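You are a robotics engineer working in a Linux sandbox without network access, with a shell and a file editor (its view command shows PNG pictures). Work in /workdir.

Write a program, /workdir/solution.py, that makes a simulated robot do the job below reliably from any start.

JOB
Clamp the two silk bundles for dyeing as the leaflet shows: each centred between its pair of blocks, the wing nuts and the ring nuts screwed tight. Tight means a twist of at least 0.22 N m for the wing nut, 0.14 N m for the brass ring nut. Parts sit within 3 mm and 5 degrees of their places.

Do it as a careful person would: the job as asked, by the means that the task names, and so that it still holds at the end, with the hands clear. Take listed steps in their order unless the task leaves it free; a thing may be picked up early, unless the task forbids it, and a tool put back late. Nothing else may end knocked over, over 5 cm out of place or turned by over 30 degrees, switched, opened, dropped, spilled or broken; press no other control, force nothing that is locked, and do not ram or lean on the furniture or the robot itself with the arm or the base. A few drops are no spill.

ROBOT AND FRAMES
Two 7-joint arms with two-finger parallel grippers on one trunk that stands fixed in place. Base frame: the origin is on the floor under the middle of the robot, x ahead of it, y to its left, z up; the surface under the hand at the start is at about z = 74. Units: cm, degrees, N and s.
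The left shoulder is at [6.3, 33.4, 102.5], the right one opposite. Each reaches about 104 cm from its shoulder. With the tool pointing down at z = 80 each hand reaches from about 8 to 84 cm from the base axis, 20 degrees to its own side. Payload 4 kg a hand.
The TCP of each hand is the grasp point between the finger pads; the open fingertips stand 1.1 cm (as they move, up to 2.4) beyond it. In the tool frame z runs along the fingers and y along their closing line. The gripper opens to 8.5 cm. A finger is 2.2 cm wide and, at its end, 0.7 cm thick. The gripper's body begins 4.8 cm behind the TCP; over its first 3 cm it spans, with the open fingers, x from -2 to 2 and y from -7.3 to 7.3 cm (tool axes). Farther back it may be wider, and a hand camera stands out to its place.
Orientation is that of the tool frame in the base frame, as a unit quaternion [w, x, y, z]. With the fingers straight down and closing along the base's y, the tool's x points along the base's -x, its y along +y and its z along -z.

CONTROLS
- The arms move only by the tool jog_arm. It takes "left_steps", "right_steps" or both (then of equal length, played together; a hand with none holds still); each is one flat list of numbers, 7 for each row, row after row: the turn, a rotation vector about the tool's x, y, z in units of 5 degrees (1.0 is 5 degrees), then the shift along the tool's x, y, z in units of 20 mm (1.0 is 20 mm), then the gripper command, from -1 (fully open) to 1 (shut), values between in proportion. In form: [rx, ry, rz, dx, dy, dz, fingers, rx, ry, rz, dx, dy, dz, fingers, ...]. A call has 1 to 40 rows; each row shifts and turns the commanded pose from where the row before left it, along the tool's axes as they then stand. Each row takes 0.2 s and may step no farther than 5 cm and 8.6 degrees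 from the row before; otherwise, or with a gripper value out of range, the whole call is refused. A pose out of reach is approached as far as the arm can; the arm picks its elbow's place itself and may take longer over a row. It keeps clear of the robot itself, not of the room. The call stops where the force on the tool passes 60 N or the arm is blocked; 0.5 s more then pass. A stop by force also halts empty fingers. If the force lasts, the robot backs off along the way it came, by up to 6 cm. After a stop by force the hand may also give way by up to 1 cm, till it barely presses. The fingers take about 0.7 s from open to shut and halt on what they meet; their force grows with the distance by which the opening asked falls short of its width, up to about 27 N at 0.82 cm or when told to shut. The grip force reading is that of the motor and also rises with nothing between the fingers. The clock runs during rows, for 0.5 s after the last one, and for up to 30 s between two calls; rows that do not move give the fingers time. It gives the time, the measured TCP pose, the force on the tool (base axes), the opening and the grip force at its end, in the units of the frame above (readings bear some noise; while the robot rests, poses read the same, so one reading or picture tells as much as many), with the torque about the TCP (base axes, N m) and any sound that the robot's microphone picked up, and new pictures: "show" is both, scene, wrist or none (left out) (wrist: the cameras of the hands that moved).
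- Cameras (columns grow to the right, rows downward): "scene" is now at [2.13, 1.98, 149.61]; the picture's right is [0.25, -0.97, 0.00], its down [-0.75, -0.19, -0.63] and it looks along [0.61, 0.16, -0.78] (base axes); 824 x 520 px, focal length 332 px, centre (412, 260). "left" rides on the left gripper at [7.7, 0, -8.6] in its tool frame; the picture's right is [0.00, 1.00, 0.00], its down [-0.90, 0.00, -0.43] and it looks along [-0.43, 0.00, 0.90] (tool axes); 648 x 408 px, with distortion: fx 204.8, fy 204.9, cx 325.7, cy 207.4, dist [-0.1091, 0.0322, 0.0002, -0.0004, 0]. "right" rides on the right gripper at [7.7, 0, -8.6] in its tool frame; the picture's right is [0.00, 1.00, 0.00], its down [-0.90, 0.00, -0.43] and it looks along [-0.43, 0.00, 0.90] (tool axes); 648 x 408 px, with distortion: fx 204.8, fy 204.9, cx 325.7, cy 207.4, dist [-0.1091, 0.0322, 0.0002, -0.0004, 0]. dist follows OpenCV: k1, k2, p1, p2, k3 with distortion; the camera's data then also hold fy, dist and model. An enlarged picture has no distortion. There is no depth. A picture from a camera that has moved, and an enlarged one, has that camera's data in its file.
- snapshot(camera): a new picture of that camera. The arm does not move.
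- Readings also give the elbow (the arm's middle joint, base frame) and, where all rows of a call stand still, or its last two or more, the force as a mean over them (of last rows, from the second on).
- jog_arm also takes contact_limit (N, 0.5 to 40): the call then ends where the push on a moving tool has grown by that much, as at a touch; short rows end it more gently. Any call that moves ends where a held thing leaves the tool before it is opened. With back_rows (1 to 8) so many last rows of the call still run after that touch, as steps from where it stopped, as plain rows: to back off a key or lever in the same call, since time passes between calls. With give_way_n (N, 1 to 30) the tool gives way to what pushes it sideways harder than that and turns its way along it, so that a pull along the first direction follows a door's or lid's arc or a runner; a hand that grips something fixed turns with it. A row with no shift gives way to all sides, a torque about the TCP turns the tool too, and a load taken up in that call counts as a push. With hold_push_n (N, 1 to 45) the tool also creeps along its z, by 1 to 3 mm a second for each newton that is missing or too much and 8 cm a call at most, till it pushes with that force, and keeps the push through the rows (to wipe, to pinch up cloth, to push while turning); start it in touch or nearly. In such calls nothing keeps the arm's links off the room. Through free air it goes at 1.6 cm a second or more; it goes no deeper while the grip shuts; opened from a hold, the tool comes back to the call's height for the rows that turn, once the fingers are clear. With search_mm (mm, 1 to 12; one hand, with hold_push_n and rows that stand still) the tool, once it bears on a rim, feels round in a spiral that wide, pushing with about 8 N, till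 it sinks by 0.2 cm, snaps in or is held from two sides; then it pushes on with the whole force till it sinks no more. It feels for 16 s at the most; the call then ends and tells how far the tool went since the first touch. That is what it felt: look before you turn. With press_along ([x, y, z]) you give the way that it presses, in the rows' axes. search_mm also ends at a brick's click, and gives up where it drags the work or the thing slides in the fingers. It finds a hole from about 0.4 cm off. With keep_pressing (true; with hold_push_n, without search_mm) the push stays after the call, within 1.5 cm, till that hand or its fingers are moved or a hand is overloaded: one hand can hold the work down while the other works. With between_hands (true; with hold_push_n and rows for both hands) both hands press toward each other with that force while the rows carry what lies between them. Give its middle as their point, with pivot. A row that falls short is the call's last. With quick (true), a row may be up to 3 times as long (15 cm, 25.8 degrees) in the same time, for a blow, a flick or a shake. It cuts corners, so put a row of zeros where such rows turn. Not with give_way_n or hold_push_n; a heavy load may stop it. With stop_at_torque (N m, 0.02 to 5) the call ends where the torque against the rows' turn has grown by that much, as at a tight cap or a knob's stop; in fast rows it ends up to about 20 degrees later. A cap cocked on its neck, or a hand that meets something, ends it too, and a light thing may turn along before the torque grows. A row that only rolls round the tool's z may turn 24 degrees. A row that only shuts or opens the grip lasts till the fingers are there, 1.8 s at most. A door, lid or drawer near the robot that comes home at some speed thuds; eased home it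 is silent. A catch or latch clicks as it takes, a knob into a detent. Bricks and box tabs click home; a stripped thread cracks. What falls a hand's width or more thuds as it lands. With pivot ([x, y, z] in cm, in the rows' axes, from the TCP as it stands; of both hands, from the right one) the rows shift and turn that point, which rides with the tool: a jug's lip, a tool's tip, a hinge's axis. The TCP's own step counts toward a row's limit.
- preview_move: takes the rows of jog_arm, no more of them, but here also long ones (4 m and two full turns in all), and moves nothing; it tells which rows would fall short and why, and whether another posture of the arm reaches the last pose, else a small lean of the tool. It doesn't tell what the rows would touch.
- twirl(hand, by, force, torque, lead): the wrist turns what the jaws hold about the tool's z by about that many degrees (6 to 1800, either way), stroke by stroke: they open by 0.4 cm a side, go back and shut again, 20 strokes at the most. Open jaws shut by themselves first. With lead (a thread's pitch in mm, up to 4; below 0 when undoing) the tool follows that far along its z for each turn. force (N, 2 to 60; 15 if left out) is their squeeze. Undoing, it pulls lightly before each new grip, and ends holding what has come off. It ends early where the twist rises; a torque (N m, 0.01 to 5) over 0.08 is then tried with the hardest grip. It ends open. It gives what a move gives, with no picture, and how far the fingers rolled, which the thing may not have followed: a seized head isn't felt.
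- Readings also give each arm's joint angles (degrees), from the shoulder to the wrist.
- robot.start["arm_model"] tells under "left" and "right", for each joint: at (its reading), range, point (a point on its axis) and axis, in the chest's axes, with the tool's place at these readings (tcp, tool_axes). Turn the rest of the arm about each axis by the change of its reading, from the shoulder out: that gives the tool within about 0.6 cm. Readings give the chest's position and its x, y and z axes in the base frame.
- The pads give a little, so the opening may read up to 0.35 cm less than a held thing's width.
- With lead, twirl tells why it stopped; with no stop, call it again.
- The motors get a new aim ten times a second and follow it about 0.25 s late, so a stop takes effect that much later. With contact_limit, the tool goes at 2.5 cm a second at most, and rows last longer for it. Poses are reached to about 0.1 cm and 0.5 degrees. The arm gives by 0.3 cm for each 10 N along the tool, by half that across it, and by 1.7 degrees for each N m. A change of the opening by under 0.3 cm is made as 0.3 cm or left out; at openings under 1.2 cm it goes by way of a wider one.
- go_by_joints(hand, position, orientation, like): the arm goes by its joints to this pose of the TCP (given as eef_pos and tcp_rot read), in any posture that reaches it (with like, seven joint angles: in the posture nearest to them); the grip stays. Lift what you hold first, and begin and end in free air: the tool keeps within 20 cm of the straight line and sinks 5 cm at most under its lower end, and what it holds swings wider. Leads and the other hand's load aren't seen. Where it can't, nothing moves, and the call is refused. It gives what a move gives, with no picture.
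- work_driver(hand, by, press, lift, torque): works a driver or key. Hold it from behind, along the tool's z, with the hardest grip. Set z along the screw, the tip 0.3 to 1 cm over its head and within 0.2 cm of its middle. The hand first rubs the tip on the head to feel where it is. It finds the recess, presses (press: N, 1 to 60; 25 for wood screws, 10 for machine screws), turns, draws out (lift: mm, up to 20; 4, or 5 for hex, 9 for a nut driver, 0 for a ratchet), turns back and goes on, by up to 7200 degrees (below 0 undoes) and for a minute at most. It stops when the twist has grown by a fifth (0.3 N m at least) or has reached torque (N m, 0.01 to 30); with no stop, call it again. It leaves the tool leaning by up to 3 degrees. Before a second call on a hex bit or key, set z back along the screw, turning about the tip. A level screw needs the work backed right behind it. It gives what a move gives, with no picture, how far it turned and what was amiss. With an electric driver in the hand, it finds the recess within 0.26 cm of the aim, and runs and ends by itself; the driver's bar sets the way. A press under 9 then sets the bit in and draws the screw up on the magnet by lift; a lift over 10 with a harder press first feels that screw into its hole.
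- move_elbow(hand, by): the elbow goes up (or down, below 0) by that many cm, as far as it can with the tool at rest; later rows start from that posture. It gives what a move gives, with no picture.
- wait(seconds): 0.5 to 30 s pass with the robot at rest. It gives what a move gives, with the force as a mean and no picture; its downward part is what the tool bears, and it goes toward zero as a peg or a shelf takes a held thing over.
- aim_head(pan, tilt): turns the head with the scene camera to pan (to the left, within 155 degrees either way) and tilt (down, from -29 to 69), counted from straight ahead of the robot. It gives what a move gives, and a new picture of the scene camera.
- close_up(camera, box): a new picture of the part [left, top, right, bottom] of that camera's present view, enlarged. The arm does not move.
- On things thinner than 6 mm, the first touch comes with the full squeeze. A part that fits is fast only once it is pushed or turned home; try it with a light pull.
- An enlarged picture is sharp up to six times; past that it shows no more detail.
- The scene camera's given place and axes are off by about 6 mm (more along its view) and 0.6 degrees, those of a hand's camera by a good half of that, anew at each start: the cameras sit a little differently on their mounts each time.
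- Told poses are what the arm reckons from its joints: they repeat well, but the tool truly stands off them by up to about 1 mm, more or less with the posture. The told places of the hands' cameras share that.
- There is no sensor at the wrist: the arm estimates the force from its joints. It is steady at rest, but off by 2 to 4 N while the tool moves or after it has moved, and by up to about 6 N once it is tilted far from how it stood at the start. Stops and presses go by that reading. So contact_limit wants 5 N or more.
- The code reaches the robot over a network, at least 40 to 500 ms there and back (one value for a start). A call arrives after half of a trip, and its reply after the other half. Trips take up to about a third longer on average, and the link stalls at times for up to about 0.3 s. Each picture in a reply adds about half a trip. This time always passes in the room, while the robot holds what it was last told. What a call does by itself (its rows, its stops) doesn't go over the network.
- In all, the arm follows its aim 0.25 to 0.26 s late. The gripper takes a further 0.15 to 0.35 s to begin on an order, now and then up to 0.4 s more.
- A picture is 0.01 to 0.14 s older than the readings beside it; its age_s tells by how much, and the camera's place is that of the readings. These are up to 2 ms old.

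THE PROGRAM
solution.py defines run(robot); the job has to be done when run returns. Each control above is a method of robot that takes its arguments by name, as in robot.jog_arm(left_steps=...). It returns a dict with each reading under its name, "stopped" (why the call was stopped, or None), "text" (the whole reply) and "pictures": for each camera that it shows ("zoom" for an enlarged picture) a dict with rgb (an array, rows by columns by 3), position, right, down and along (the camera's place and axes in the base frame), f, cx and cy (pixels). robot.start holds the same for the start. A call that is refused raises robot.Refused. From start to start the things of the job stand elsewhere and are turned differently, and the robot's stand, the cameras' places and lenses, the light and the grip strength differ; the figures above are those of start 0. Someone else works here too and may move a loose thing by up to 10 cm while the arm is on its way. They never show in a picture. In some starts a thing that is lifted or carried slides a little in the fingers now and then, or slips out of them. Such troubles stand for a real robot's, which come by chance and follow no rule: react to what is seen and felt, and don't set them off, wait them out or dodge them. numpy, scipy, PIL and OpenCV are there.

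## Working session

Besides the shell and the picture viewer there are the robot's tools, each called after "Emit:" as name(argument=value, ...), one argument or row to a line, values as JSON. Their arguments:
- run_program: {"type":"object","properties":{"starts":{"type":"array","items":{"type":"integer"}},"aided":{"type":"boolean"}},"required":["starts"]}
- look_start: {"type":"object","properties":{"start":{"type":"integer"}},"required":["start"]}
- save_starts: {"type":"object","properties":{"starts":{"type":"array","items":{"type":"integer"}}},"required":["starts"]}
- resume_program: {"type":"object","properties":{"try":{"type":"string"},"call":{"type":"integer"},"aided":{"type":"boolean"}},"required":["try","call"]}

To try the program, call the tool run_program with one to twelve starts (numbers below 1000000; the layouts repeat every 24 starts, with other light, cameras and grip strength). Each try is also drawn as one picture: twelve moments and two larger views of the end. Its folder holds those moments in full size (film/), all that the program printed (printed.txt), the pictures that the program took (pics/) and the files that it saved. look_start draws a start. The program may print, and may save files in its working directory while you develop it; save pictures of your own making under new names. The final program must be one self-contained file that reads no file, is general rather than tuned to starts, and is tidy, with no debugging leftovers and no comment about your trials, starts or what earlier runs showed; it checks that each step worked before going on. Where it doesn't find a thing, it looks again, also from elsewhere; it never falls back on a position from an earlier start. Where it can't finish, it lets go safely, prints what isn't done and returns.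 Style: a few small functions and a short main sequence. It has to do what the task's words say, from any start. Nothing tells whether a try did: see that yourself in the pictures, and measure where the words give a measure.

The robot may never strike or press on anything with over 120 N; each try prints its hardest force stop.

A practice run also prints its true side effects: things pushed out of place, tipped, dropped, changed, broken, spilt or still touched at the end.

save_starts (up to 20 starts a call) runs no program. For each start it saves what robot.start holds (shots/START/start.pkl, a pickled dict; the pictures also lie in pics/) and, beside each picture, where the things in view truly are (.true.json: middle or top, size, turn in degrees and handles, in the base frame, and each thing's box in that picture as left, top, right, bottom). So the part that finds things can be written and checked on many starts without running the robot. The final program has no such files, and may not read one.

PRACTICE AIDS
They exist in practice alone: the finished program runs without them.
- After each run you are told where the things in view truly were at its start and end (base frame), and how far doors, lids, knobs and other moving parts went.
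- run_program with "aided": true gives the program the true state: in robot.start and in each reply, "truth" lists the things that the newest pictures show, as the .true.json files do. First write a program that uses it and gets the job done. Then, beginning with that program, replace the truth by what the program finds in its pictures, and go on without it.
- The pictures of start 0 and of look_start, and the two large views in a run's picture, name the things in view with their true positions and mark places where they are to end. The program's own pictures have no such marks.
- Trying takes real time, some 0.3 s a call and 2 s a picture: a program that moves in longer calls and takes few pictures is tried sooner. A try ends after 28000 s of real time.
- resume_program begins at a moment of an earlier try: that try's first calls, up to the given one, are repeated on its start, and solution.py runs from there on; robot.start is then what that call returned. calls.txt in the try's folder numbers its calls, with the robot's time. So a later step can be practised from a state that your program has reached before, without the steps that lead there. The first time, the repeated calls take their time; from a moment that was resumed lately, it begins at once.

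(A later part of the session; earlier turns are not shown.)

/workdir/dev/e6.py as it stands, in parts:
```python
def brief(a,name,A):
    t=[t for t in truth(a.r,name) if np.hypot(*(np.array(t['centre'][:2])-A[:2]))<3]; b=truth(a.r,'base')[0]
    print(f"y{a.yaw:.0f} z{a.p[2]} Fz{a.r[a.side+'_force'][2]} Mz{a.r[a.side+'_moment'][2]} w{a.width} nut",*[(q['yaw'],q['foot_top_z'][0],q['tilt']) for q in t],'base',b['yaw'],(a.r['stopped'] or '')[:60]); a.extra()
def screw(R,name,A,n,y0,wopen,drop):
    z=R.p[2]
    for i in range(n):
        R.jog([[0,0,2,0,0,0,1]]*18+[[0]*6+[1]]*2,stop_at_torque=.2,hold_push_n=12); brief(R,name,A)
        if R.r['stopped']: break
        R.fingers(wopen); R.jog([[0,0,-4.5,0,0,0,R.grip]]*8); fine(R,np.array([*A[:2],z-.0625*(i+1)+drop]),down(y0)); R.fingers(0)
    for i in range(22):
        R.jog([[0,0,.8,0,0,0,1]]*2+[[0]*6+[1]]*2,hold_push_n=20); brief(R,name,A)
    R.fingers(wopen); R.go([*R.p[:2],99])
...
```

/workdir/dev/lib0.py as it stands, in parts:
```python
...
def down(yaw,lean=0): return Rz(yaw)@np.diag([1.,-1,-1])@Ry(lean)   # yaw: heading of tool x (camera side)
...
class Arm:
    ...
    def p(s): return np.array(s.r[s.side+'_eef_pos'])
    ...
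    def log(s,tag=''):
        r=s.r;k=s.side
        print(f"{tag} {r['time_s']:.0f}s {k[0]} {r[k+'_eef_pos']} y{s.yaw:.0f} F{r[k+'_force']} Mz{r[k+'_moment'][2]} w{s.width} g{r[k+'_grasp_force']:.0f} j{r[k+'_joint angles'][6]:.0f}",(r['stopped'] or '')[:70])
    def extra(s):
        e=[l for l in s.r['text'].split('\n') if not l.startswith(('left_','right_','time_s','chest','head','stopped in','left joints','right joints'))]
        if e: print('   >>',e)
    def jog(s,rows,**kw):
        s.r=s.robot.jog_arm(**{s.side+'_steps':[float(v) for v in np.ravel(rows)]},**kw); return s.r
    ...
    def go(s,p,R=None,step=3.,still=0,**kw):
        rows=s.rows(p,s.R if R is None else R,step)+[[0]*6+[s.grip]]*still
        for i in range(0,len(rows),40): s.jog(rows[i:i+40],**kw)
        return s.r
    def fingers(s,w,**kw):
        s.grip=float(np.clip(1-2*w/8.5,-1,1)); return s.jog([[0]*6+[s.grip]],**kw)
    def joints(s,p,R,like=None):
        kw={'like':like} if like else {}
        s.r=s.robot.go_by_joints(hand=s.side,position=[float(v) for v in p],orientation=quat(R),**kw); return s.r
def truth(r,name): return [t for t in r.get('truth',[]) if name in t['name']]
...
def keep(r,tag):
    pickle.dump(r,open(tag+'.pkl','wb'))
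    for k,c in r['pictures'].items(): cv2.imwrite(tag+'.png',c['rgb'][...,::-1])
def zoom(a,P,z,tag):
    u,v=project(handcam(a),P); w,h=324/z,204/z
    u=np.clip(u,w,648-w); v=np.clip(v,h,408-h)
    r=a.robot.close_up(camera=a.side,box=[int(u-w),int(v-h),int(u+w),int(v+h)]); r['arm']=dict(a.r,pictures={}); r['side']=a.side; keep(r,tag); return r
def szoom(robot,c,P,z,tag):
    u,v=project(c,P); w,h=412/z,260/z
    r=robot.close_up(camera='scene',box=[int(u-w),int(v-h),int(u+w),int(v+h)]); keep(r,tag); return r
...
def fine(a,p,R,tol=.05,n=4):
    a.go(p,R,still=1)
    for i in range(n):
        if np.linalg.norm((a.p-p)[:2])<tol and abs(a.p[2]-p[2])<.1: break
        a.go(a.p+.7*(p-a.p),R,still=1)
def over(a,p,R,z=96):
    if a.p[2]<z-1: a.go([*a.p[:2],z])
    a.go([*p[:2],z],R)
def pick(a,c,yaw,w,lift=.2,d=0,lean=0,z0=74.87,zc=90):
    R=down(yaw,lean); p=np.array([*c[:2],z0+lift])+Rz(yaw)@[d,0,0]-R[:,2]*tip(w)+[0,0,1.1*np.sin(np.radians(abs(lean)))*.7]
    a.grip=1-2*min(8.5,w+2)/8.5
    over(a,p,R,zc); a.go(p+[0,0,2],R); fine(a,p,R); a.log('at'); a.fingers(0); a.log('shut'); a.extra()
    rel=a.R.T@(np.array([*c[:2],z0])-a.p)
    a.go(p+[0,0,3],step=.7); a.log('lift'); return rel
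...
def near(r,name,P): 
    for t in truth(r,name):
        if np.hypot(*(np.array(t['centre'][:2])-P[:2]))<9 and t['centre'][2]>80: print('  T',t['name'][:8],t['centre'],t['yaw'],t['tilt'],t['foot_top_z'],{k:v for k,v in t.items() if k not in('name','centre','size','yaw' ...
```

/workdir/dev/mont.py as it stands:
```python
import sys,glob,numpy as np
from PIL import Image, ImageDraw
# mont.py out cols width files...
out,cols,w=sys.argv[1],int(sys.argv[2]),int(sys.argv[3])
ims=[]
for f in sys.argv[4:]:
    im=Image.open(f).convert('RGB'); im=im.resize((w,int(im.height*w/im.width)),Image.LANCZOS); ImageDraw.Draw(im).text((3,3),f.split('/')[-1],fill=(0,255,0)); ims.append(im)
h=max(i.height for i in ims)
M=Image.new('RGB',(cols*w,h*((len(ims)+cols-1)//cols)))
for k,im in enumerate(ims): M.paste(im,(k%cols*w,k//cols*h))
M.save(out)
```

Emit:
resume_program(
  try="runs/006_start2",
  call=159,
  aided=true,
)

```text
start 2: the program ran to its end; ended at 370 s after 46 calls; force stops 0; side effects: none; picture: runs/009_start2/film.png
truly, at the start (base frame, cm): clamp base middle [59.5, -3.5, 82.7], turned -90.0 degrees; red round block middle [72.5, -21.0, 75.4], turned 90.0 degrees; red round block middle [63.0, -31.0, 75.4], turned 90.0 degrees; cream silk bundle middle [52.5, 14.0, 75.8], turned 93.0 degrees; clamp bar middle [72.5, 19.0, 75.5], turned 90.0 degrees; yellow square block middle [72.5, -31.0, 75.4], turned 90.0 degrees; yellow square block middle [63.0, -21.0, 75.4], turned 90.0 degrees; pink silk bundle middle [52.5, 25.2, 75.8], turned 88.0 degrees; clamp bar middle [63.0, 19.0, 75.5], turned 90.0 degrees; steel washer middle [72.5, 0.5, 75.8], turned 90.0 degrees; steel washer middle [72.5, -7.5, 75.8], turned 90.0 degrees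; wing nut middle [55.2, -19.7, 75.8], turned 42.0 degrees; brass ring nut middle [56.0, -30.5, 77.0], turned 90.0 degrees; wing nut middle [50.5, -20.5, 75.8], turned 90.0 degrees; brass ring nut middle [50.5, -30.5, 77.0], turned 90.0 degrees; blue work board middle [62.0, -3.5, 74.8], turned -90.0 degrees
truly, at the end (base frame, cm): clamp base middle [59.7, -3.4, 82.7], turned -89.0 degrees; red round block middle [59.7, -3.4, 80.0], turned 102.0 degrees; cream silk bundle middle [59.8, -3.6, 78.6], turned 90.0 degrees; clamp bar middle [59.8, -3.5, 86.0], turned 91.0 degrees; yellow square block middle [59.7, -3.3, 84.9], turned 91.0 degrees; pink silk bundle middle [59.7, -3.5, 83.5], turned 90.0 degrees; clamp bar middle [59.8, -3.4, 81.1], turned 91.0 degrees; steel washer middle [59.6, 4.0, 86.8], turned 114.0 degrees; steel washer middle [59.8, -11.0, 86.8], turned 113.0 degrees; wing nut middle [55.3, -19.6, 75.8], turned 43.0 degrees; brass ring nut middle [56.1, -30.5, 77.0], turned 90.0 degrees; wing nut middle [59.8, -10.9, 88.4], turned 45.0 degrees; brass ring nut middle [50.6, -30.5, 77.0], turned 90.0 degrees; blue work board middle [62.0, -3.5, 74.8], turned -90.0 degrees; clamp leaflet middle [89.0, -3.5, 87.3], turned -90.0 degrees
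at 302s r [50.48, -20.49, 77.63] y90 F[0.5, 0.5, 2.0] Mz0.11 w3.6 g0 j59 
shut 303s r [50.48, -20.49, 77.62] y90 F[1.1, -0.1, 3.0] Mz0.08 w1.6 g27 j59 
lift 304s r [50.59, -20.53, 80.62] y90 F[-0.4, -0.2, 1.2] Mz0.04 w1.6 g27 j60 
touch 316s r [59.51, -11.08, 90.24] y110 F[-2.0, -1.0, 3.2] Mz0.04 w1.6 g27 j76 stopped in row 27 (right hand): the force on the tool changed by as mu
y-69 z90.02 Fz12.1 Mz0.03 w1.6 nut (-65.0, 87.5, 0) base -90.0 
y17 z90.04 Fz2.9 Mz0.16 w1.48 nut (-140.0, 87.5, 0) base -90.0 stopped in row 10 (right hand): the torque grew by the amoun
y10 z89.98 Fz19.6 Mz0.25 w1.48 nut (-147.0, 87.5, 0) base -90.0 
y1 z89.95 Fz18.5 Mz0.09 w1.48 nut (-155.0, 87.5, 0) base -90.0 
y-7 z89.69 Fz18.7 Mz0.14 w1.48 nut (-164.0, 87.5, 0) base -90.0 
y-14 z89.65 Fz21.1 Mz0.15 w1.48 nut (-172.0, 87.5, 0) base -90.0 
y-22 z89.64 Fz20.7 Mz0.14 w1.48 nut (-180.0, 87.4, 0) base -90.0 
y-30 z89.64 Fz19.0 Mz0.21 w1.48 nut (172.0, 87.4, 0) base -90.0 
y-39 z89.62 Fz19.9 Mz0.24 w1.48 nut (164.0, 87.4, 0) base -90.0 
y-47 z89.6 Fz18.7 Mz0.21 w1.48 nut (156.0, 87.4, 0) base -90.0 
y-54 z89.57 Fz19.0 Mz0.17 w1.48 nut (148.0, 87.4, 0) base -90.0 
y-62 z89.56 Fz20.7 Mz0.09 w1.48 nut (140.0, 87.4, 0) base -89.0 
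y-70 z89.55 Fz21.2 Mz0.13 w1.48 nut (132.0, 87.4, 0) base -89.0 
y-79 z89.53 Fz19.4 Mz0.12 w1.48 nut (124.0, 87.4, 0) base -89.0 
y-87 z89.5 Fz19.9 Mz0.2 w1.48 nut (116.0, 87.4, 0) base -89.0 
y-95 z89.48 Fz19.3 Mz0.1 w1.48 nut (108.0, 87.4, 0) base -89.0 
y-103 z89.46 Fz20.9 Mz0.15 w1.48 nut (100.0, 87.4, 0) base -89.0 
y-110 z89.45 Fz18.5 Mz0.07 w1.48 nut (92.0, 87.4, 0) base -89.0 
y-118 z89.42 Fz18.6 Mz0.19 w1.48 nut (84.0, 87.4, 0) base -89.0 
y-127 z89.38 Fz21.1 Mz0.18 w1.48 nut (76.0, 87.4, 0) base -89.0 
y-135 z89.34 Fz20.2 Mz0.18 w1.48 nut (68.0, 87.4, 0) base -89.0 
y-143 z89.32 Fz20.0 Mz0.08 w1.48 nut (60.0, 87.4, 0) base -89.0 
y-150 z89.29 Fz19.2 Mz0.17 w1.48 nut (52.0, 87.4, 0) base -89.0 
y-158 z89.27 Fz20.2 Mz0.24 w1.48 nut (45.0, 87.4, 0) base -89.0
```

```bash
cd /workdir; D=$(ls -d runs/*|tail -1); echo $D; head -c -1900 $D/printed.txt
```

```text
runs/009_start2
at 302s r [50.48, -20.49, 77.63] y90 F[0.5, 0.5, 2.0] Mz0.11 w3.6 g0 j59 
shut 303s r [50.48, -20.
```

```bash
cd /workdir && python3 - <<'E'
s=open('dev/e6.py').read()
open('dev/lib0.py','a').write(s[:s.index('def screw')]+'''
def steady(a,P,yaw,lean=55):
    M=down(yaw,lean); p=np.array(P)-2.4*M[:,2]+[0,0,.9]
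    a.grip=1; a.go(p-12*M[:,2]+[0,0,5],M); a.go(p+[0,0,1],M); a.log('prehold')
    a.go(p-[0,0,1.5],M,step=.15,contact_limit=10); a.log('hold')
    a.jog([[0]*6+[1]]*3,hold_push_n=15,keep_pressing=True,press_along=[float(v) for v in M.T@[0,0,-1]]); a.log('hold'); a.extra()
''')
E
cat > dev/e7.py <<'E'
def screw(R,name,A,n,y0,wopen,drop):
    z=R.p[2]
    for i in range(n):
        R.jog([[0,0,2,0,0,.0625/36,1]]*18+[[0]*6+[1]]*2,stop_at_torque=.3,**({'hold_push_n':6} if i==0 else {})); brief(R,name,A)
        if R.r['stopped']: break
        R.fingers(wopen); R.jog([[0,0,-4.5,0,0,0,R.grip]]*8); fine(R,np.array([*A[:2],z-.0625*(i+1)+drop]),down(y0),.08); R.fingers(0)
    for i in range(24):
        R.jog([[0,0,.2*(1 if i<10 else 3),0,0,0,1]]*2+[[0]*6+[1]]*2); brief(R,name,A)
    R.fingers(wopen); R.go([*R.p[:2],99])
def run(robot):
    L,R=Arm(robot,'left'),Arm(robot,'right')
    sc=robot.snapshot(camera='scene')['pictures']['scene']
    R.go(R.p-[0,0,2.8],step=.5); R.fingers(3.6); R.go([*R.p[:2],96])
    rel=pick(R,[50.5,-20.5],90,1.6,.3,zc=95)
    steady(L,[55.5,-3.5,76.67],-35)
    A=np.array([59.5,-11.1,90.5]); M=down(110); q=A+[0,0,.3]-M@rel
    over(R,q,M,95); fine(R,q,M)
    R.go(q-[0,0,4],M,step=.15,contact_limit=12); R.log('touch')
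    screw(R,'wing',A,16,110,5.2,.1)
E
cat dev/lib0.py dev/e7.py > solution.py
```

```text
(no output)
```

Emit:
resume_program(
  try="runs/006_start2",
  call=159,
  aided=true,
)

```text
start 2: the program ran to its end; ended at 388 s after 56 calls; force stops 0; side effects: clamp base is still touched; picture: runs/010_start2/film.png
truly, at the start (base frame, cm): clamp base middle [59.5, -3.5, 82.7], turned -90.0 degrees; red round block middle [72.5, -21.0, 75.4], turned 90.0 degrees; red round block middle [63.0, -31.0, 75.4], turned 90.0 degrees; cream silk bundle middle [52.5, 14.0, 75.8], turned 93.0 degrees; clamp bar middle [72.5, 19.0, 75.5], turned 90.0 degrees; yellow square block middle [72.5, -31.0, 75.4], turned 90.0 degrees; yellow square block middle [63.0, -21.0, 75.4], turned 90.0 degrees; pink silk bundle middle [52.5, 25.2, 75.8], turned 88.0 degrees; clamp bar middle [63.0, 19.0, 75.5], turned 90.0 degrees; steel washer middle [72.5, 0.5, 75.8], turned 90.0 degrees; steel washer middle [72.5, -7.5, 75.8], turned 90.0 degrees; wing nut middle [55.2, -19.7, 75.8], turned 42.0 degrees; brass ring nut middle [56.0, -30.5, 77.0], turned 90.0 degrees; wing nut middle [50.5, -20.5, 75.8], turned 90.0 degrees; brass ring nut middle [50.5, -30.5, 77.0], turned 90.0 degrees; blue work board middle [62.0, -3.5, 74.8], turned -90.0 degrees
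truly, at the end (base frame, cm): clamp base middle [59.6, -3.6, 82.7], turned -90.0 degrees; red round block middle [59.7, -3.5, 80.0], turned 101.0 degrees; cream silk bundle middle [59.7, -3.7, 78.6], turned 89.0 degrees; clamp bar middle [59.7, -3.7, 86.0], turned 90.0 degrees; yellow square block middle [59.6, -3.4, 84.9], turned 90.0 degrees; pink silk bundle middle [59.6, -3.6, 83.5], turned 89.0 degrees; clamp bar middle [59.7, -3.5, 81.0], turned 90.0 degrees; steel washer middle [59.6, 3.9, 86.8], turned 112.0 degrees; steel washer middle [59.6, -11.1, 86.8], turned 113.0 degrees; wing nut middle [55.4, -19.7, 75.8], turned 44.0 degrees; brass ring nut middle [56.1, -30.6, 77.0], turned 90.0 degrees; wing nut middle [59.6, -11.1, 88.3], turned -27.0 degrees; brass ring nut middle [50.6, -30.6, 77.0], turned 90.0 degrees; blue work board middle [62.1, -3.6, 74.8], turned -90.0 degrees; clamp leaflet middle [89.0, -3.5, 87.3], turned -90.0 degrees
at 302s r [50.5, -20.5, 77.53] y90 F[0.3, -0.1, 4.1] Mz0.08 w3.6 g0 j60 
shut 303s r [50.5, -20.51, 77.52] y90 F[-0.3, 0.0, 4.4] Mz0.03 w1.6 g27 j60 
lift 305s r [50.5, -20.57, 80.61] y90 F[-0.1, -0.7, 1.7] Mz0.02 w1.6 g27 j61 
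prehold 309s l [53.92, -2.52, 79.95] y-35 F[0.2, 1.7, -0.2] Mz0.14 w0.0 g21 j2 
hold 312s l [53.96, -2.32, 78.95] y-34 F[0.7, 0.9, -0.1] Mz0.19 w0.0 g17 j1 stopped in row 13 (left hand): the force on the tool changed by as muc
hold 313s l [53.98, -2.37, 78.92] y-34 F[-3.8, 5.2, 15.1] Mz0.19 w0.0 g17 j1 
touch 325s r [59.5, -11.03, 90.14] y110 F[-1.7, -1.6, 3.6] Mz0.12 w1.6 g27 j76 stopped in row 27 (right hand): the force on the tool changed by as mu
y-70 z90.0 Fz5.8 Mz0.11 w1.6 nut (-70.0, 87.5, 0) base -90.0 
y-70 z90.0 Fz2.2 Mz0.02 w1.6 nut (112.0, 87.4, 0) base -90.0 
y69 z90.12 Fz1.2 Mz0.04 w1.6 nut (72.0, 87.4, 0) base -90.0 stopped in row 6 (right hand): the torque grew by the amount
y68 z90.12 Fz2.6 Mz0.02 w1.6 nut (70.0, 87.4, 0) base -90.0 
y65 z90.12 Fz1.5 Mz0.03 w1.6 nut (68.0, 87.4, 0) base -90.0 
y64 z90.12 Fz2.2 Mz0.11 w1.6 nut (66.0, 87.4, 0) base -90.0 
y61 z90.11 Fz2.8 Mz0.15 w1.6 nut (64.0, 87.4, 0) base -90.0 
y59 z90.11 Fz3.1 Mz0.11 w1.6 nut (62.0, 87.4, 0) base -90.0 
y58 z90.11 Fz1.8 Mz0.13 w1.6 nut (60.0, 87.4, 0) base -90.0 
y56 z90.11 Fz3.0 Mz-0.03 w1.6 nut (58.0, 87.4, 0) base -90.0 
y54 z90.11 Fz2.7 Mz0.09 w1.6 nut (56.0, 87.4, 0) base -90.0 
y51 z90.11 Fz2.0 Mz0.06 w1.6 nut (54.0, 87.4, 0) base -90.0 
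y50 z90.11 Fz1.7 Mz0.1 w1.6 nut (52.0, 87.4, 0) base -90.0 
y43 z90.1 Fz0.7 Mz0.13 w1.6 nut (46.0, 87.4, 0) base -90.0 
y37 z90.1 Fz1.7 Mz0.07 w1.6 nut (40.0, 87.4, 0) base -90.0 
y31 z90.09 Fz2.8 Mz0.09 w1.6 nut (35.0, 87.4, 0) base -90.0 
y25 z90.09 Fz2.3 Mz0.11 w1.6 nut (29.0, 87.4, 0) base -90.0 
y20 z90.09 Fz2.9 Mz-0.01 w1.6 nut (23.0, 87.4, 0) base -90.0 
y14 z90.08 Fz2.9 Mz0.04 w1.6 nut (17.0, 87.4, 0) base -90.0 
y8 z90.08 Fz1.6 Mz0.16 w1.6 nut (12.0, 87.4, 0) base -90.0 
y1 z90.08 Fz2.8 Mz0.08 w1.6 nut (6.0, 87.4, 0) base -90.0 
y-5 z90.08 Fz2.7 Mz0.01 w1.6 nut (0.0, 87.4, 0) base -90.0 
y-11 z90.08 Fz1.2 Mz-0.03 w1.6 nut (-6.0, 87.4, 0) base -90.0 
y-16 z90.07 Fz1.3 Mz-0.09 w1.6 nut (-11.0, 87.4, 0) base -90.0 
y-22 z90.06 Fz1.8 Mz0.13 w1.6 nut (-17.0, 87.4, 0) base -90.0 
y-28 z90.05 Fz2.6 Mz0.08 w1.6 nut (-22.0, 87.4, 0) base -90.0 
y-34 z90.05 Fz2.4 Mz0.09 w1.6 nut (-27.0, 87.4, 0) base -90.0
```

```bash
cd /workdir; D=$(ls -d runs/*|tail -1); echo $D; head -c -1900 $D/printed.txt
```

```text
runs/010_start2
at 302s r [50.5, -20.5, 77.53] y90 F[0.3, -0.1, 4.1] Mz0.08 w3.6 g0 j60 
shut 303s r [50.5, -20.51, 77.52] y90 F[-0.3, 0.0, 4.4] Mz0.03 w1.6 g27 j60 
lift 305s r [50.5, -20.57, 80.61] y90 F[-0.1, -0.7, 1.7] Mz0.02 w1.6 g27 j61 
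prehold 309s l [53.92, -2.52, 79.95] y-35 F[0.2, 1.7, -0.2] Mz0.14 w0.0 g21 j2 
hold 312s l [53.96, -2.32, 78.95] y-34 F[0.7, 0.9, -0.1] Mz0.19 w0.0 g17 j1 stopped in row 13 (left hand): the force on the tool changed by as muc
hold 313s l [53.98, -2.37, 78.92] y-34 F[-3
```

```bash
cd /workdir && python3 - <<'E'
s=open('dev/e7.py').read()
s=s.replace("stop_at_torque=.3","stop_at_torque=.45").replace("        if R.r['stopped']: break\n","        if R.r['stopped'] and i>5: break\n        if R.r['stopped']: R.go(R.p,down(y0-179))\n")
s=s.replace("range(24)","range(18)").replace("i<10","i<8")
s+='''
    rel=pick(R,[50.6,-30.6],90,.65,1.9,zc=97)
    A=np.array([59.6,-11.15,90.5]); M=down(110); q=A+[0,0,.3]-M@rel
    over(R,q,M,97); fine(R,q,M); zoom(R,A+[0,0,1],4,'r1'); robot.snapshot(camera='scene')
    R.go(q-[0,0,2],M,step=.1,contact_limit=8); R.log('touch'); near(R.r,'ring',A)
    screw(R,'ring',A,16,110,4.5,.1)
'''
open('dev/e7.py','w').write(s)
E
cat dev/lib0.py dev/e7.py > solution.py
```

```text
(no output)
```

Emit:
resume_program(
  try="runs/006_start2",
  call=159,
  aided=true,
)

```text
start 2: the program ran to its end; ended at 748 s after 219 calls; force stops 0; side effects: clamp base is still touched; picture: runs/011_start2/film.png
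truly, at the start (base frame, cm): clamp base middle [59.5, -3.5, 82.7], turned -90.0 degrees; red round block middle [72.5, -21.0, 75.4], turned 90.0 degrees; red round block middle [63.0, -31.0, 75.4], turned 90.0 degrees; cream silk bundle middle [52.5, 14.0, 75.8], turned 93.0 degrees; clamp bar middle [72.5, 19.0, 75.5], turned 90.0 degrees; yellow square block middle [72.5, -31.0, 75.4], turned 90.0 degrees; yellow square block middle [63.0, -21.0, 75.4], turned 90.0 degrees; pink silk bundle middle [52.5, 25.2, 75.8], turned 88.0 degrees; clamp bar middle [63.0, 19.0, 75.5], turned 90.0 degrees; steel washer middle [72.5, 0.5, 75.8], turned 90.0 degrees; steel washer middle [72.5, -7.5, 75.8], turned 90.0 degrees; wing nut middle [55.2, -19.7, 75.8], turned 42.0 degrees; brass ring nut middle [56.0, -30.5, 77.0], turned 90.0 degrees; wing nut middle [50.5, -20.5, 75.8], turned 90.0 degrees; brass ring nut middle [50.5, -30.5, 77.0], turned 90.0 degrees; blue work board middle [62.0, -3.5, 74.8], turned -90.0 degrees
truly, at the end (base frame, cm): clamp base middle [60.4, -4.2, 82.7], turned -95.0 degrees; red round block middle [60.4, -4.1, 80.0], turned 96.0 degrees; cream silk bundle middle [60.4, -4.3, 78.6], turned 85.0 degrees; clamp bar middle [60.5, -4.2, 86.2], turned 85.0 degrees; yellow square block middle [60.6, -3.8, 85.0], turned 84.0 degrees; pink silk bundle middle [60.6, -4.0, 83.6], turned 83.0 degrees; clamp bar middle [60.5, -4.1, 81.1], turned 85.0 degrees; steel washer middle [61.1, 3.3, 87.7], turned 116.0 degrees; steel washer middle [59.8, -11.7, 86.3], turned 108.0 degrees; wing nut middle [55.4, -19.8, 75.8], turned 43.0 degrees; brass ring nut middle [56.2, -30.7, 77.0], turned 90.0 degrees; wing nut middle [59.8, -11.6, 87.5], turned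 51.0 degrees; brass ring nut middle [59.8, -11.6, 91.7], turned 105.0 degrees; blue work board middle [62.1, -3.7, 74.8], turned -90.0 degrees; clamp leaflet middle [89.0, -3.5, 87.3], turned -90.0 degrees
.62, -30.58, 79.17] y90 F[0.7, 0.8, 2.9] Mz0.0 w2.6 g0 j25 
shut 560s r [50.6, -30.58, 79.18] y90 F[0.8, 0.6, 2.5] Mz-0.01 w0.68 g26 j25 
lift 561s r [50.65, -30.59, 82.18] y90 F[2.3, 0.2, 0.9] Mz-0.14 w0.68 g27 j26 
touch 569s r [59.59, -11.16, 94.53] y110 F[0.5, 0.7, 2.8] Mz0.18 w0.68 g27 j51 stopped in row 10 (right hand): the force on the tool changed by as mu
  T brass ri [59.7, -11.1, 92.4] 110.0 0 [90.3, 94.5] 
y-70 z94.41 Fz5.1 Mz0.12 w0.68 nut (-70.0, 90.2, 0) base -90.0 
y-70 z94.48 Fz0.9 Mz0.05 w0.68 nut (110.0, 90.2, 0) base -90.0 
y-70 z94.47 Fz2.5 Mz0.08 w0.68 nut (-70.0, 90.1, 0) base -90.0 
y-71 z94.31 Fz3.5 Mz0.13 w0.68 nut (109.0, 90.1, 0) base -90.0 
y-70 z94.28 Fz1.5 Mz0.12 w0.68 nut (-70.0, 90.0, 0) base -90.0 
y-71 z94.22 Fz4.4 Mz-0.03 w0.68 nut (110.0, 89.9, 0) base -90.0 
y-70 z94.22 Fz3.3 Mz-0.01 w0.68 nut (-70.0, 89.9, 0) base -90.0 
y-71 z94.05 Fz3.5 Mz-0.15 w0.68 nut (109.0, 89.8, 0) base -90.0 
y-70 z94.11 Fz1.4 Mz0.2 w0.68 nut (-70.0, 89.7, 0) base -90.0 
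y-70 z94.04 Fz5.1 Mz0.14 w0.68 nut (110.0, 89.7, 0) base -90.0 
y-71 z93.97 Fz2.9 Mz-0.07 w0.68 nut (-71.0, 89.6, 0) base -90.0 
y-70 z93.88 Fz1.6 Mz0.21 w0.72 nut (110.0, 89.6, 0) base -90.0 
y92 z93.93 Fz2.2 Mz0.56 w1.32 nut (110.0, 89.6, 0) base -90.0 stopped in row 3 (right hand): the torque grew by the amount
y90 z93.93 Fz2.6 Mz0.59 w1.35 nut (110.0, 89.6, 0) base -90.0 
y88 z93.93 Fz0.6 Mz0.47 w1.45 nut (110.0, 89.6, 0) base -90.0 
y86 z93.94 Fz2.1 Mz0.5 w1.52 nut (110.0, 89.6, 0) base -90.0 
y84 z93.95 Fz2.3 Mz0.5 w1.55 nut (110.0, 89.6, 0) base -90.0 
y82 z93.96 Fz2.4 Mz0.63 w1.6 nut (110.0, 89.6, 0) base -90.0 
y80 z93.96 Fz3.4 Mz0.62 w1.68 nut (110.0, 89.6, 0) base -90.0 
y78 z93.93 Fz0.9 Mz0.63 w1.73 nut (110.0, 89.6, 0) base -90.0 
y76 z93.95 Fz2.0 Mz0.58 w1.75 nut (110.0, 89.6, 0) base -90.0 
y70 z94.0 Fz7.9 Mz0.56 w1.68 nut (107.0, 89.6, 1) base -93.0 
y64 z93.97 Fz2.7 Mz0.5 w1.75 nut (107.0, 89.6, 1) base -93.0 
y58 z94.02 Fz2.9 Mz0.23 w1.65 nut (107.0, 89.7, 2) base -93.0 
y52 z94.05 Fz2.2 Mz0.34 w1.65 nut (107.0, 89.7, 2) base -94.0 
y46 z94.08 Fz4.3 Mz0.2 w1.6 nut (107.0, 89.7, 3) base -94.0 
y40 z94.09 Fz2.3 Mz0.06 w0.93 nut (105.0, 89.8, 3) base -95.0 
y33 z94.0 Fz5.2 Mz0.02 w0.0 nut (105.0, 89.8, 5) base -95.0 stopped in row 4 (right hand): the held thing left the tool;
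y27 z94.03 Fz3.7 Mz0.0 w0.0 nut (105.0, 89.8, 5) base -95.0 
y21 z93.97 Fz-0.1 Mz-0.09 w0.0 nut (105.0, 89.8, 5) base -95.0 
y15 z94.02 Fz2.2 Mz-0.04 w0.0 nut (105.0, 89.8, 5) base -95.0
```

```bash
cd /workdir; D=$(ls -d runs/*|tail -1); echo $D; head -c -1900 $D/printed.txt
```

```text
runs/011_start2
at 302s r [50.48, -20.49, 77.63] y90 F[0.5, 0.5, 2.0] Mz0.11 w3.6 g0 j59 
shut 303s r [50.48, -20.49, 77.62] y90 F[1.1, -0.1, 3.0] Mz0.08 w1.6 g27 j59 
lift 304s r [50.59, -20.53, 80.62] y90 F[-0.4, -0.2, 1.2] Mz0.04 w1.6 g27 j60 
prehold 309s l [53.86, -2.45, 79.85] y-35 F[1.5, 2.1, -0.5] Mz-0.05 w0.0 g21 j3 
hold 312s l [53.85, -2.42, 78.96] y-34 F[1.2, 2.3, 0.6] Mz-0.02 w0.0 g21 j3 stopped in row 12 (left hand): the force on the tool changed by as muc
hold 313s l [53.84, -2.41, 78.94] y-34 F[-4.4, 6.3, 15.9] Mz0.13 w0.0 g17 j2 
touch 325s r [59.5, -11.03, 90.23] y110 F[-4.5, -0.5, 13.2] Mz0.19 w1.6 g27 j76 
y-69 z90.09 Fz6.5 Mz0.19 w1.6 nut (-68.0, 87.5, 0) base -90.0 
y-70 z90.16 Fz3.6 Mz-0.04 w1.6 nut (113.0, 87.4, 0) base -90.0 
y-70 z90.12 Fz0.5 Mz0.02 w1.6 nut (-65.0, 87.4, 0) base -90.0 
y-70 z90.03 Fz1.4 Mz0.01 w1.6 nut (116.0, 87.3, 0) base -90.0 
y-70 z90.02 Fz2.1 Mz0.18 w1.48 nut (-49.0, 87.2, 0) base -90.0 
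y-70 z89.92 Fz3.0 Mz-0.12 w1.48 nut (132.0, 87.2, 0) base -90.0 
y-70 z89.87 Fz3.3 Mz-0.01 w1.48 nut (-48.0, 87.1, 0) base -90.0 
y-71 z89.79 Fz2.0 Mz0.04 w1.48 nut (132.0, 87.0, 0) base -90.0 
y-70 z89.77 Fz1.1 Mz0.07 w1.48 nut (-47.0, 87.0, 0) base -90.0 
y-70 z89.68 Fz1.0 Mz0.06 w1.48 nut (132.0, 86.9, 0) base -90.0 
y-71 z89.7 Fz2.7 Mz0.0 w1.48 nut (-48.0, 86.9, 0) base -90.0 
y-70 z89.56 Fz2.8 Mz0.14 w1.48 nut (132.0, 86.8, 0) base -90.0 
y-70 z89.58 Fz1.4 Mz-0.02 w1.48 nut (-48.0, 86.7, 0) base -90.0 
y-70 z89.44 Fz2.5 Mz0.11 w1.48 nut (132.0, 86.7, 0) base -90.0 
y-70 z89.37 Fz2.7 Mz0.11 w1.48 nut (-48.0, 86.6, 0) base -90.0 
y-70 z89.3 Fz2.6 Mz-0.07 w1.48 nut (132.0, 86.5, 0) base -90.0 
y108 z89.28 Fz3.1 Mz0.01 w1.48 nut (130.0, 86.5, 0) base -90.0 
y106 z89.28 Fz3.0 Mz0.01 w1.48 nut (128.0, 86.5, 0) base -90.0 
y104 z89.28 Fz2.5 Mz-0.02 w1.48 nut (126.0, 86.5, 0) base -90.0 
y102 z89.28 Fz4.7 Mz0.0 w1.48 nut (124.0, 86.5, 0) base -90.0 
y100 z89.28 Fz2.9 Mz-0.1 w1.48 nut (122.0, 86.5, 0) base -90.0 
y98 z89.28 Fz5.3 Mz0.07 w1.48 nut (120.0, 86.5, 0) base -90.0 
y96 z89.28 Fz2.3 Mz0.02 w1.48 nut (118.0, 86.5, 0) base -90.0 
y94 z89.28 Fz1.1 Mz0.07 w1.48 nut (116.0, 86.5, 0) base -90.0 
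y88 z89.27 Fz2.1 Mz0.07 w1.48 nut (110.0, 86.5, 0) base -90.0 
y82 z89.27 Fz4.2 Mz0.01 w1.48 nut (104.0, 86.5, 0) base -90.0 
y76 z89.28 Fz3.7 Mz0.09 w1.48 nut (98.0, 86.5, 0) base -90.0 
y70 z89.28 Fz4.1 Mz0.0 w1.48 nut (92.0, 86.5, 0) base -90.0 
y64 z89.27 Fz2.4 Mz0.03 w1.48 nut (86.0, 86.5, 0) base -90.0 
y58 z89.28 Fz3.0 Mz0.03 w1.48 nut (80.0, 86.5, 0) base -90.0 
y52 z89.29 Fz3.8 Mz0.06 w1.48 nut (74.0, 86.5, 0) base -90.0 
y46 z89.28 Fz2.3 Mz0.09 w1.48 nut (68.0, 86.5, 0) base -90.0 
y40 z89.26 Fz3.1 Mz0.01 w1.48 nut (62.0, 86.5, 0) base -90.0 
y34 z89.26 Fz1.5 Mz0.08 w1.48 nut (56.0, 86.5, 0) base -90.0 
at 558s r [50.62, -30.58, 79.17] y90 F[0.7, 0.8, 2.9] Mz0.0 w2.6 g0 j25 
shut 560s r [50.6, -30.58, 79.18] y90 F[0.8, 0.6, 2.5] Mz-0.01 w0.68 g26 j25 
lift 561s r [50.65, -30.59, 82.18] y90 F[2.3, 0.2, 0.9] Mz-0.14 w0.68 g27 j26 
touch 569s r [59.59, -11.16, 94.53] y110 F[0.5, 0.7, 2.8] Mz0.18 w0.68 g27 j51 stopped in row 10 (right hand): the force on the tool changed by as mu
  T brass ri [59.7, -11.1, 92.4] 110.0 0 [90.3, 94.5] 
y-70 z94.41 Fz5.1 Mz0.12 w0.68 nut (-70.0, 90.2, 0) base -90.0 
y-70 z94.48 Fz0.9 Mz0.05 w0.68 nut (110.0, 90.2, 0) base -90.0 
y-70 z94.47 Fz2.5 Mz0.08 w0.68 nut (-70.0, 90.1, 0
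```

```bash
cd /workdir && sed -n '200,212p' runs/011_start2/calls.txt | tr '\n' ';'; cat > dev/e8.py <<'E'
def run(robot):
    t0=time.time()
    L,R=Arm(robot,'left'),Arm(robot,'right')
    for a,s in ((L,1),(R,-1)):
        a.joints([42,30*s,100],down(0),like=[0,15,0,100,0,65,0]); a.extra()
    B=np.array(truth(robot.start,'clamp base')[0]['centre']); B[2]=75
    r=robot.aim_head(pan=float(np.degrees(np.arctan2(B[1],B[0]))),tilt=50); keep(r,'scene'); c=r['pictures']['scene']
    for k in (-1,1): szoom(robot,c,B+[3,19*k,0],824/(c['f']*.62),f'half{k}')
    for a,s in ((L,1),(R,-1)):
        a.go([38,20*s,88],down(-90*s))
        for w in (8.5,4,0):
            a.fingers(w); zoom(a,a.p,2.3 if w>5 else 4,f'{a.side}{w}')
        a.fingers(8.5); a.go([42,30*s,100],down(0))
    a=R
    for n,d,kw in ((8,4.5,{}),(16,-4.5,{}),(8,4.5,{'stop_at_torque':.45}),(3,12,{'quick':True}),(3,-12,{'quick':True})):
        t=a.r['time_s']
        try: a.jog([[0,0,d,0,0,0,-1]]*n,**kw); print(n,d,round(a.r['time_s']-t,1),round(a.yaw),a.r['stopped'],end='; ')
        except robot.Refused as e: print(str(e)[:150])
    print(time.strftime('%X',time.gmtime(t0)),time.time()-t0,R.r['time_s'])
E
cat dev/lib0.py dev/e8.py > solution.py
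```

```text
200 382.5 s jog_arm;201 383.8 s jog_arm;202 387.4 s jog_arm;203 388.4 s jog_arm;204 389.3 s jog_arm;205 390.9 s jog_arm;206 395.4 s jog_arm;207 396.8 s jog_arm;208 400.4 s jog_arm;209 401.3 s jog_arm;210 402.7 s jog_arm;211 407.2 s jog_arm;212 409.0 s jog_arm;
```

Emit:
run_program(
  starts=[5,17,7,12],
  aided=true,
)

```text
start 5: the program ran to its end; ended at 54 s after 28 calls; force stops 0; side effects: none; picture: runs/012_start5/film.png
truly, at the start (base frame, cm): clamp base middle [64.5, -3.5, 82.7], turned -90.0 degrees; red round block middle [77.5, -21.0, 75.4], turned 90.0 degrees; red round block middle [69.5, -31.8, 75.4], turned 102.0 degrees; cream silk bundle middle [57.5, 14.0, 75.8], turned 93.0 degrees; clamp bar middle [84.4, 25.5, 75.4], turned -167.0 degrees; yellow square block middle [77.2, -29.4, 75.4], turned -134.0 degrees; yellow square block middle [68.0, -21.0, 75.4], turned 90.0 degrees; pink silk bundle middle [57.5, 25.2, 75.8], turned 88.0 degrees; clamp bar middle [68.0, 19.0, 75.5], turned 90.0 degrees; steel washer middle [77.5, 0.5, 75.8], turned 90.0 degrees; steel washer middle [77.5, -7.5, 75.8], turned 90.0 degrees; wing nut middle [61.0, -20.5, 75.8], turned 90.0 degrees; brass ring nut middle [61.0, -30.5, 77.0], turned 90.0 degrees; wing nut middle [55.5, -20.5, 75.8], turned 90.0 degrees; brass ring nut middle [55.5, -30.5, 77.0], turned 90.0 degrees; blue work board middle [67.0, -3.5, 74.8], turned -90.0 degrees
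truly, at the end (base frame, cm): clamp base middle [64.5, -3.5, 82.7], turned -90.0 degrees; red round block middle [77.5, -21.0, 75.4], turned 90.0 degrees; red round block middle [69.5, -31.8, 75.4], turned 102.0 degrees; cream silk bundle middle [57.5, 14.0, 75.8], turned 93.0 degrees; clamp bar middle [84.4, 25.5, 75.4], turned -167.0 degrees; yellow square block middle [77.2, -29.4, 75.4], turned -134.0 degrees; yellow square block middle [68.0, -21.0, 75.4], turned 90.0 degrees; pink silk bundle middle [57.5, 25.2, 75.8], turned 88.0 degrees; clamp bar middle [68.0, 19.0, 75.5], turned 90.0 degrees; steel washer middle [77.5, 0.5, 75.8], turned 90.0 degrees; steel washer middle [77.5, -7.5, 75.8], turned 90.0 degrees; wing nut middle [61.0, -20.5, 75.8], turned 90.0 degrees; brass ring nut middle [61.0, -30.5, 77.0], turned 90.0 degrees; wing nut middle [55.5, -20.5, 75.8], turned 90.0 degrees; brass ring nut middle [55.5, -30.5, 77.0], turned 90.0 degrees; blue work board middle [67.0, -3.5, 74.8], turned -90.0 degrees
8 4.5 3.1 180 None; 16 -4.5 5.6 -180 None; 8 4.5 3.1 0 None; row 1 steps farther than a row can; nothing moved
row 1 steps farther than a row can; nothing moved
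05:07:43 42.07600283622742 54.0

start 17: the program ran to its end; ended at 58 s after 28 calls; force stops 0; side effects: none; picture: runs/012_start17/film.png
truly, at the start (base frame, cm): clamp base middle [64.0, -0.5, 82.7], turned 129.0 degrees; red round block middle [77.5, -16.0, 75.4], turned 90.0 degrees; red round block middle [68.0, -26.0, 75.4], turned 90.0 degrees; cream silk bundle middle [57.5, 19.0, 75.8], turned 93.0 degrees; clamp bar middle [77.5, 24.0, 75.5], turned 90.0 degrees; yellow square block middle [76.5, -27.7, 75.4], turned 66.0 degrees; yellow square block middle [69.5, -17.8, 75.4], turned 163.0 degrees; pink silk bundle middle [57.5, 30.2, 75.8], turned 88.0 degrees; clamp bar middle [68.0, 24.0, 75.5], turned 90.0 degrees; steel washer middle [77.5, -2.5, 75.8], turned 90.0 degrees; wing nut middle [61.0, -15.5, 75.8], turned 90.0 degrees; brass ring nut middle [61.0, -25.5, 77.0], turned 90.0 degrees; wing nut middle [55.5, -15.5, 75.8], turned 90.0 degrees; brass ring nut middle [55.5, -25.5, 77.0], turned 90.0 degrees; blue tie-dyed t-shirt middle [67.2, -55.4, 77.2], its own corners (two of the hem, then the upper outer ends) [[75.1, -54.9, 74.1], [67.9, -55.8, 74.1], [62.3, -45.6, 74.1], [72.7, -63.1, 74.1]], the middle of its top edge [58.8, -53.2, 74.5], 20% lying open; blue work board middle [67.0, 1.5, 74.8], turned -90.0 degrees
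truly, at the end (base frame, cm): clamp base middle [64.0, -0.5, 82.7], turned 129.0 degrees; red round block middle [77.5, -16.0, 75.4], turned 90.0 degrees; red round block middle [68.0, -26.0, 75.4], turned 90.0 degrees; cream silk bundle middle [57.5, 19.0, 75.8], turned 93.0 degrees; clamp bar middle [77.5, 24.0, 75.5], turned 90.0 degrees; yellow square block middle [76.5, -27.7, 75.4], turned 66.0 degrees; yellow square block middle [69.5, -17.8, 75.4], turned 163.0 degrees; pink silk bundle middle [57.5, 30.2, 75.8], turned 88.0 degrees; clamp bar middle [68.0, 24.0, 75.5], turned 90.0 degrees; wing nut middle [61.0, -15.5, 75.8], turned 90.0 degrees; brass ring nut middle [61.0, -25.5, 77.0], turned 90.0 degrees; wing nut middle [55.5, -15.5, 75.8], turned 90.0 degrees; brass ring nut middle [55.5, -25.5, 77.0], turned 90.0 degrees; blue tie-dyed t-shirt middle [67.2, -55.4, 77.2], its own corners (two of the hem, then the upper outer ends) [[75.1, -54.9, 74.1], [67.9, -55.8, 74.1], [62.3, -45.6, 74.1], [72.7, -63.1, 74.1]], the middle of its top edge [58.8, -53.2, 74.5], 20% lying open
8 4.5 3.2 -180 None; 16 -4.5 5.7 -180 None; 8 4.5 3.1 0 None; row 1 steps farther than a row can; nothing moved
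row 1 steps farther than a row can; nothing moved
05:07:42 44.66087079048157 57.0

start 7: the program ran to its end; ended at 64 s after 28 calls; force stops 0; side effects: none; picture: runs/012_start7/film.png
truly, at the start (base frame, cm): clamp base middle [65.9, 12.9, 82.7], turned 89.0 degrees; red round block middle [77.5, -1.0, 75.4], turned 90.0 degrees; red round block middle [68.4, -9.8, 75.4], turned 64.0 degrees; cream silk bundle middle [57.5, 34.0, 75.8], turned 93.0 degrees; clamp bar middle [77.5, 39.0, 75.5], turned 90.0 degrees; yellow square block middle [77.5, -11.0, 75.4], turned 90.0 degrees; yellow square block middle [68.0, -1.0, 75.4], turned 90.0 degrees; pink silk bundle middle [58.3, 45.9, 75.8], turned -4.0 degrees; clamp bar middle [67.4, 42.7, 75.5], turned -97.0 degrees; steel washer middle [77.5, 20.5, 75.8], turned 90.0 degrees; steel washer middle [77.5, 12.5, 75.8], turned 90.0 degrees; wing nut middle [61.0, -0.5, 75.8], turned 90.0 degrees; brass ring nut middle [61.0, -10.5, 77.0], turned 90.0 degrees; wing nut middle [56.4, 1.0, 75.8], turned -141.0 degrees; brass ring nut middle [55.5, -10.5, 77.0], turned 90.0 degrees; blue tie-dyed t-shirt middle [67.2, -40.4, 77.2], its own corners (two of the hem, then the upper outer ends) [[75.1, -39.9, 74.1], [67.9, -40.8, 74.1], [62.3, -30.6, 74.1], [72.7, -48.1, 74.1]], the middle of its top edge [58.8, -38.2, 74.5], 20% lying open
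truly, at the end (base frame, cm): clamp base middle [65.9, 12.9, 82.7], turned 89.0 degrees; red round block middle [77.5, -1.0, 75.4], turned 90.0 degrees; red round block middle [68.4, -9.8, 75.4], turned 64.0 degrees; cream silk bundle middle [57.5, 34.0, 75.8], turned 93.0 degrees; clamp bar middle [77.5, 39.0, 75.5], turned 90.0 degrees; yellow square block middle [77.5, -11.0, 75.4], turned 90.0 degrees; yellow square block middle [68.0, -1.0, 75.4], turned 90.0 degrees; pink silk bundle middle [58.3, 45.9, 75.8], turned -4.0 degrees; clamp bar middle [67.4, 42.7, 75.5], turned -97.0 degrees; steel washer middle [77.5, 20.5, 75.8], turned 90.0 degrees; steel washer middle [77.5, 12.5, 75.8], turned 90.0 degrees; wing nut middle [61.0, -0.5, 75.8], turned 90.0 degrees; brass ring nut middle [61.0, -10.5, 77.0], turned 90.0 degrees; wing nut middle [56.4, 1.0, 75.8], turned -141.0 degrees; brass ring nut middle [55.5, -10.5, 77.0], turned 90.0 degrees; blue tie-dyed t-shirt middle [67.2, -40.4, 77.2], its own corners (two of the hem, then the upper outer ends) [[75.1, -39.9, 74.1], [67.9, -40.8, 74.1], [62.3, -30.6, 74.1], [72.7, -48.1, 74.1]], the middle of its top edge [58.8, -38.2, 74.5], 20% lying open
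8 4.5 3.3 180 None; 16 -4.5 6.2 125 stopped in row 15 (right hand): the arm was blocked (upper arm on something outside); the commanded pose is now the measured one; 8 4.5 3.4 -55 None; row 1 steps farther than a row can; nothing moved
row 1 steps farther than a row can; nothing moved
05:07:43 46.303051471710205 62.6

start 12: the program ran to its end; ended at 55 s after 28 calls; force stops 0; side effects: none; picture: runs/012_start12/film.png
truly, at the start (base frame, cm): clamp base middle [64.5, 1.5, 82.7], turned -90.0 degrees; red round block middle [77.5, -16.0, 75.4], turned 90.0 degrees; red round block middle [68.0, -26.0, 75.4], turned 90.0 degrees; cream silk bundle middle [58.9, 17.9, 75.8], turned 98.0 degrees; clamp bar middle [77.5, 24.0, 75.5], turned 90.0 degrees; yellow square block middle [78.4, -24.5, 75.4], turned -123.0 degrees; yellow square block middle [68.0, -16.0, 75.4], turned 90.0 degrees; pink silk bundle middle [57.5, 30.2, 75.8], turned 88.0 degrees; clamp bar middle [68.0, 24.0, 75.5], turned 90.0 degrees; steel washer middle [77.5, 5.5, 75.8], turned 90.0 degrees; steel washer middle [77.5, -2.5, 75.8], turned 90.0 degrees; wing nut middle [62.4, -13.8, 75.8], turned 99.0 degrees; brass ring nut middle [61.1, -23.7, 77.0], turned -65.0 degrees; wing nut middle [55.5, -15.5, 75.8], turned 90.0 degrees; brass ring nut middle [56.3, -23.7, 77.0], turned 36.0 degrees; blue work board middle [67.0, 1.5, 74.8], turned -90.0 degrees
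truly, at the end (base frame, cm): clamp base middle [64.5, 1.5, 82.7], turned -90.0 degrees; red round block middle [77.5, -16.0, 75.4], turned 90.0 degrees; red round block middle [68.0, -26.0, 75.4], turned 90.0 degrees; cream silk bundle middle [58.9, 17.9, 75.8], turned 98.0 degrees; clamp bar middle [77.5, 24.0, 75.5], turned 90.0 degrees; yellow square block middle [78.4, -24.5, 75.4], turned -123.0 degrees; yellow square block middle [68.0, -16.0, 75.4], turned 90.0 degrees; pink silk bundle middle [57.5, 30.2, 75.8], turned 88.0 degrees; clamp bar middle [68.0, 24.0, 75.5], turned 90.0 degrees; steel washer middle [77.5, 5.5, 75.8], turned 90.0 degrees; steel washer middle [77.5, -2.5, 75.8], turned 90.0 degrees; wing nut middle [62.4, -13.8, 75.8], turned 99.0 degrees; brass ring nut middle [61.1, -23.7, 77.0], turned -65.0 degrees; wing nut middle [55.5, -15.5, 75.8], turned 90.0 degrees; brass ring nut middle [56.3, -23.7, 77.0], turned 36.0 degrees; blue tie-dyed t-shirt middle [67.2, -55.4, 77.2], its own corners (two of the hem, then the upper outer ends) [[75.1, -54.9, 74.1], [67.9, -55.8, 74.1], [62.3, -45.6, 74.1], [72.7, -63.1, 74.1]], the middle of its top edge [58.8, -53.2, 74.5], 20% lying open
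8 4.5 3.2 180 None; 16 -4.5 5.6 -180 None; 8 4.5 3.1 0 None; row 1 steps farther than a row can; nothing moved
row 1 steps farther than a row can; nothing moved
05:07:43 40.83494806289673 54.7
```

```bash
cd /workdir/runs && python3 ../dev/mont.py /tmp/m.png 3 620 012_start5/scene.png 012_start5/half1.png 012_start5/half-1.png 012_start17/scene.png 012_start17/half1.png 012_start12/half-1.png 012_start7/left8.5.png 012_start17/right4.png 012_start12/right0.png
```

```text
(no output)
```

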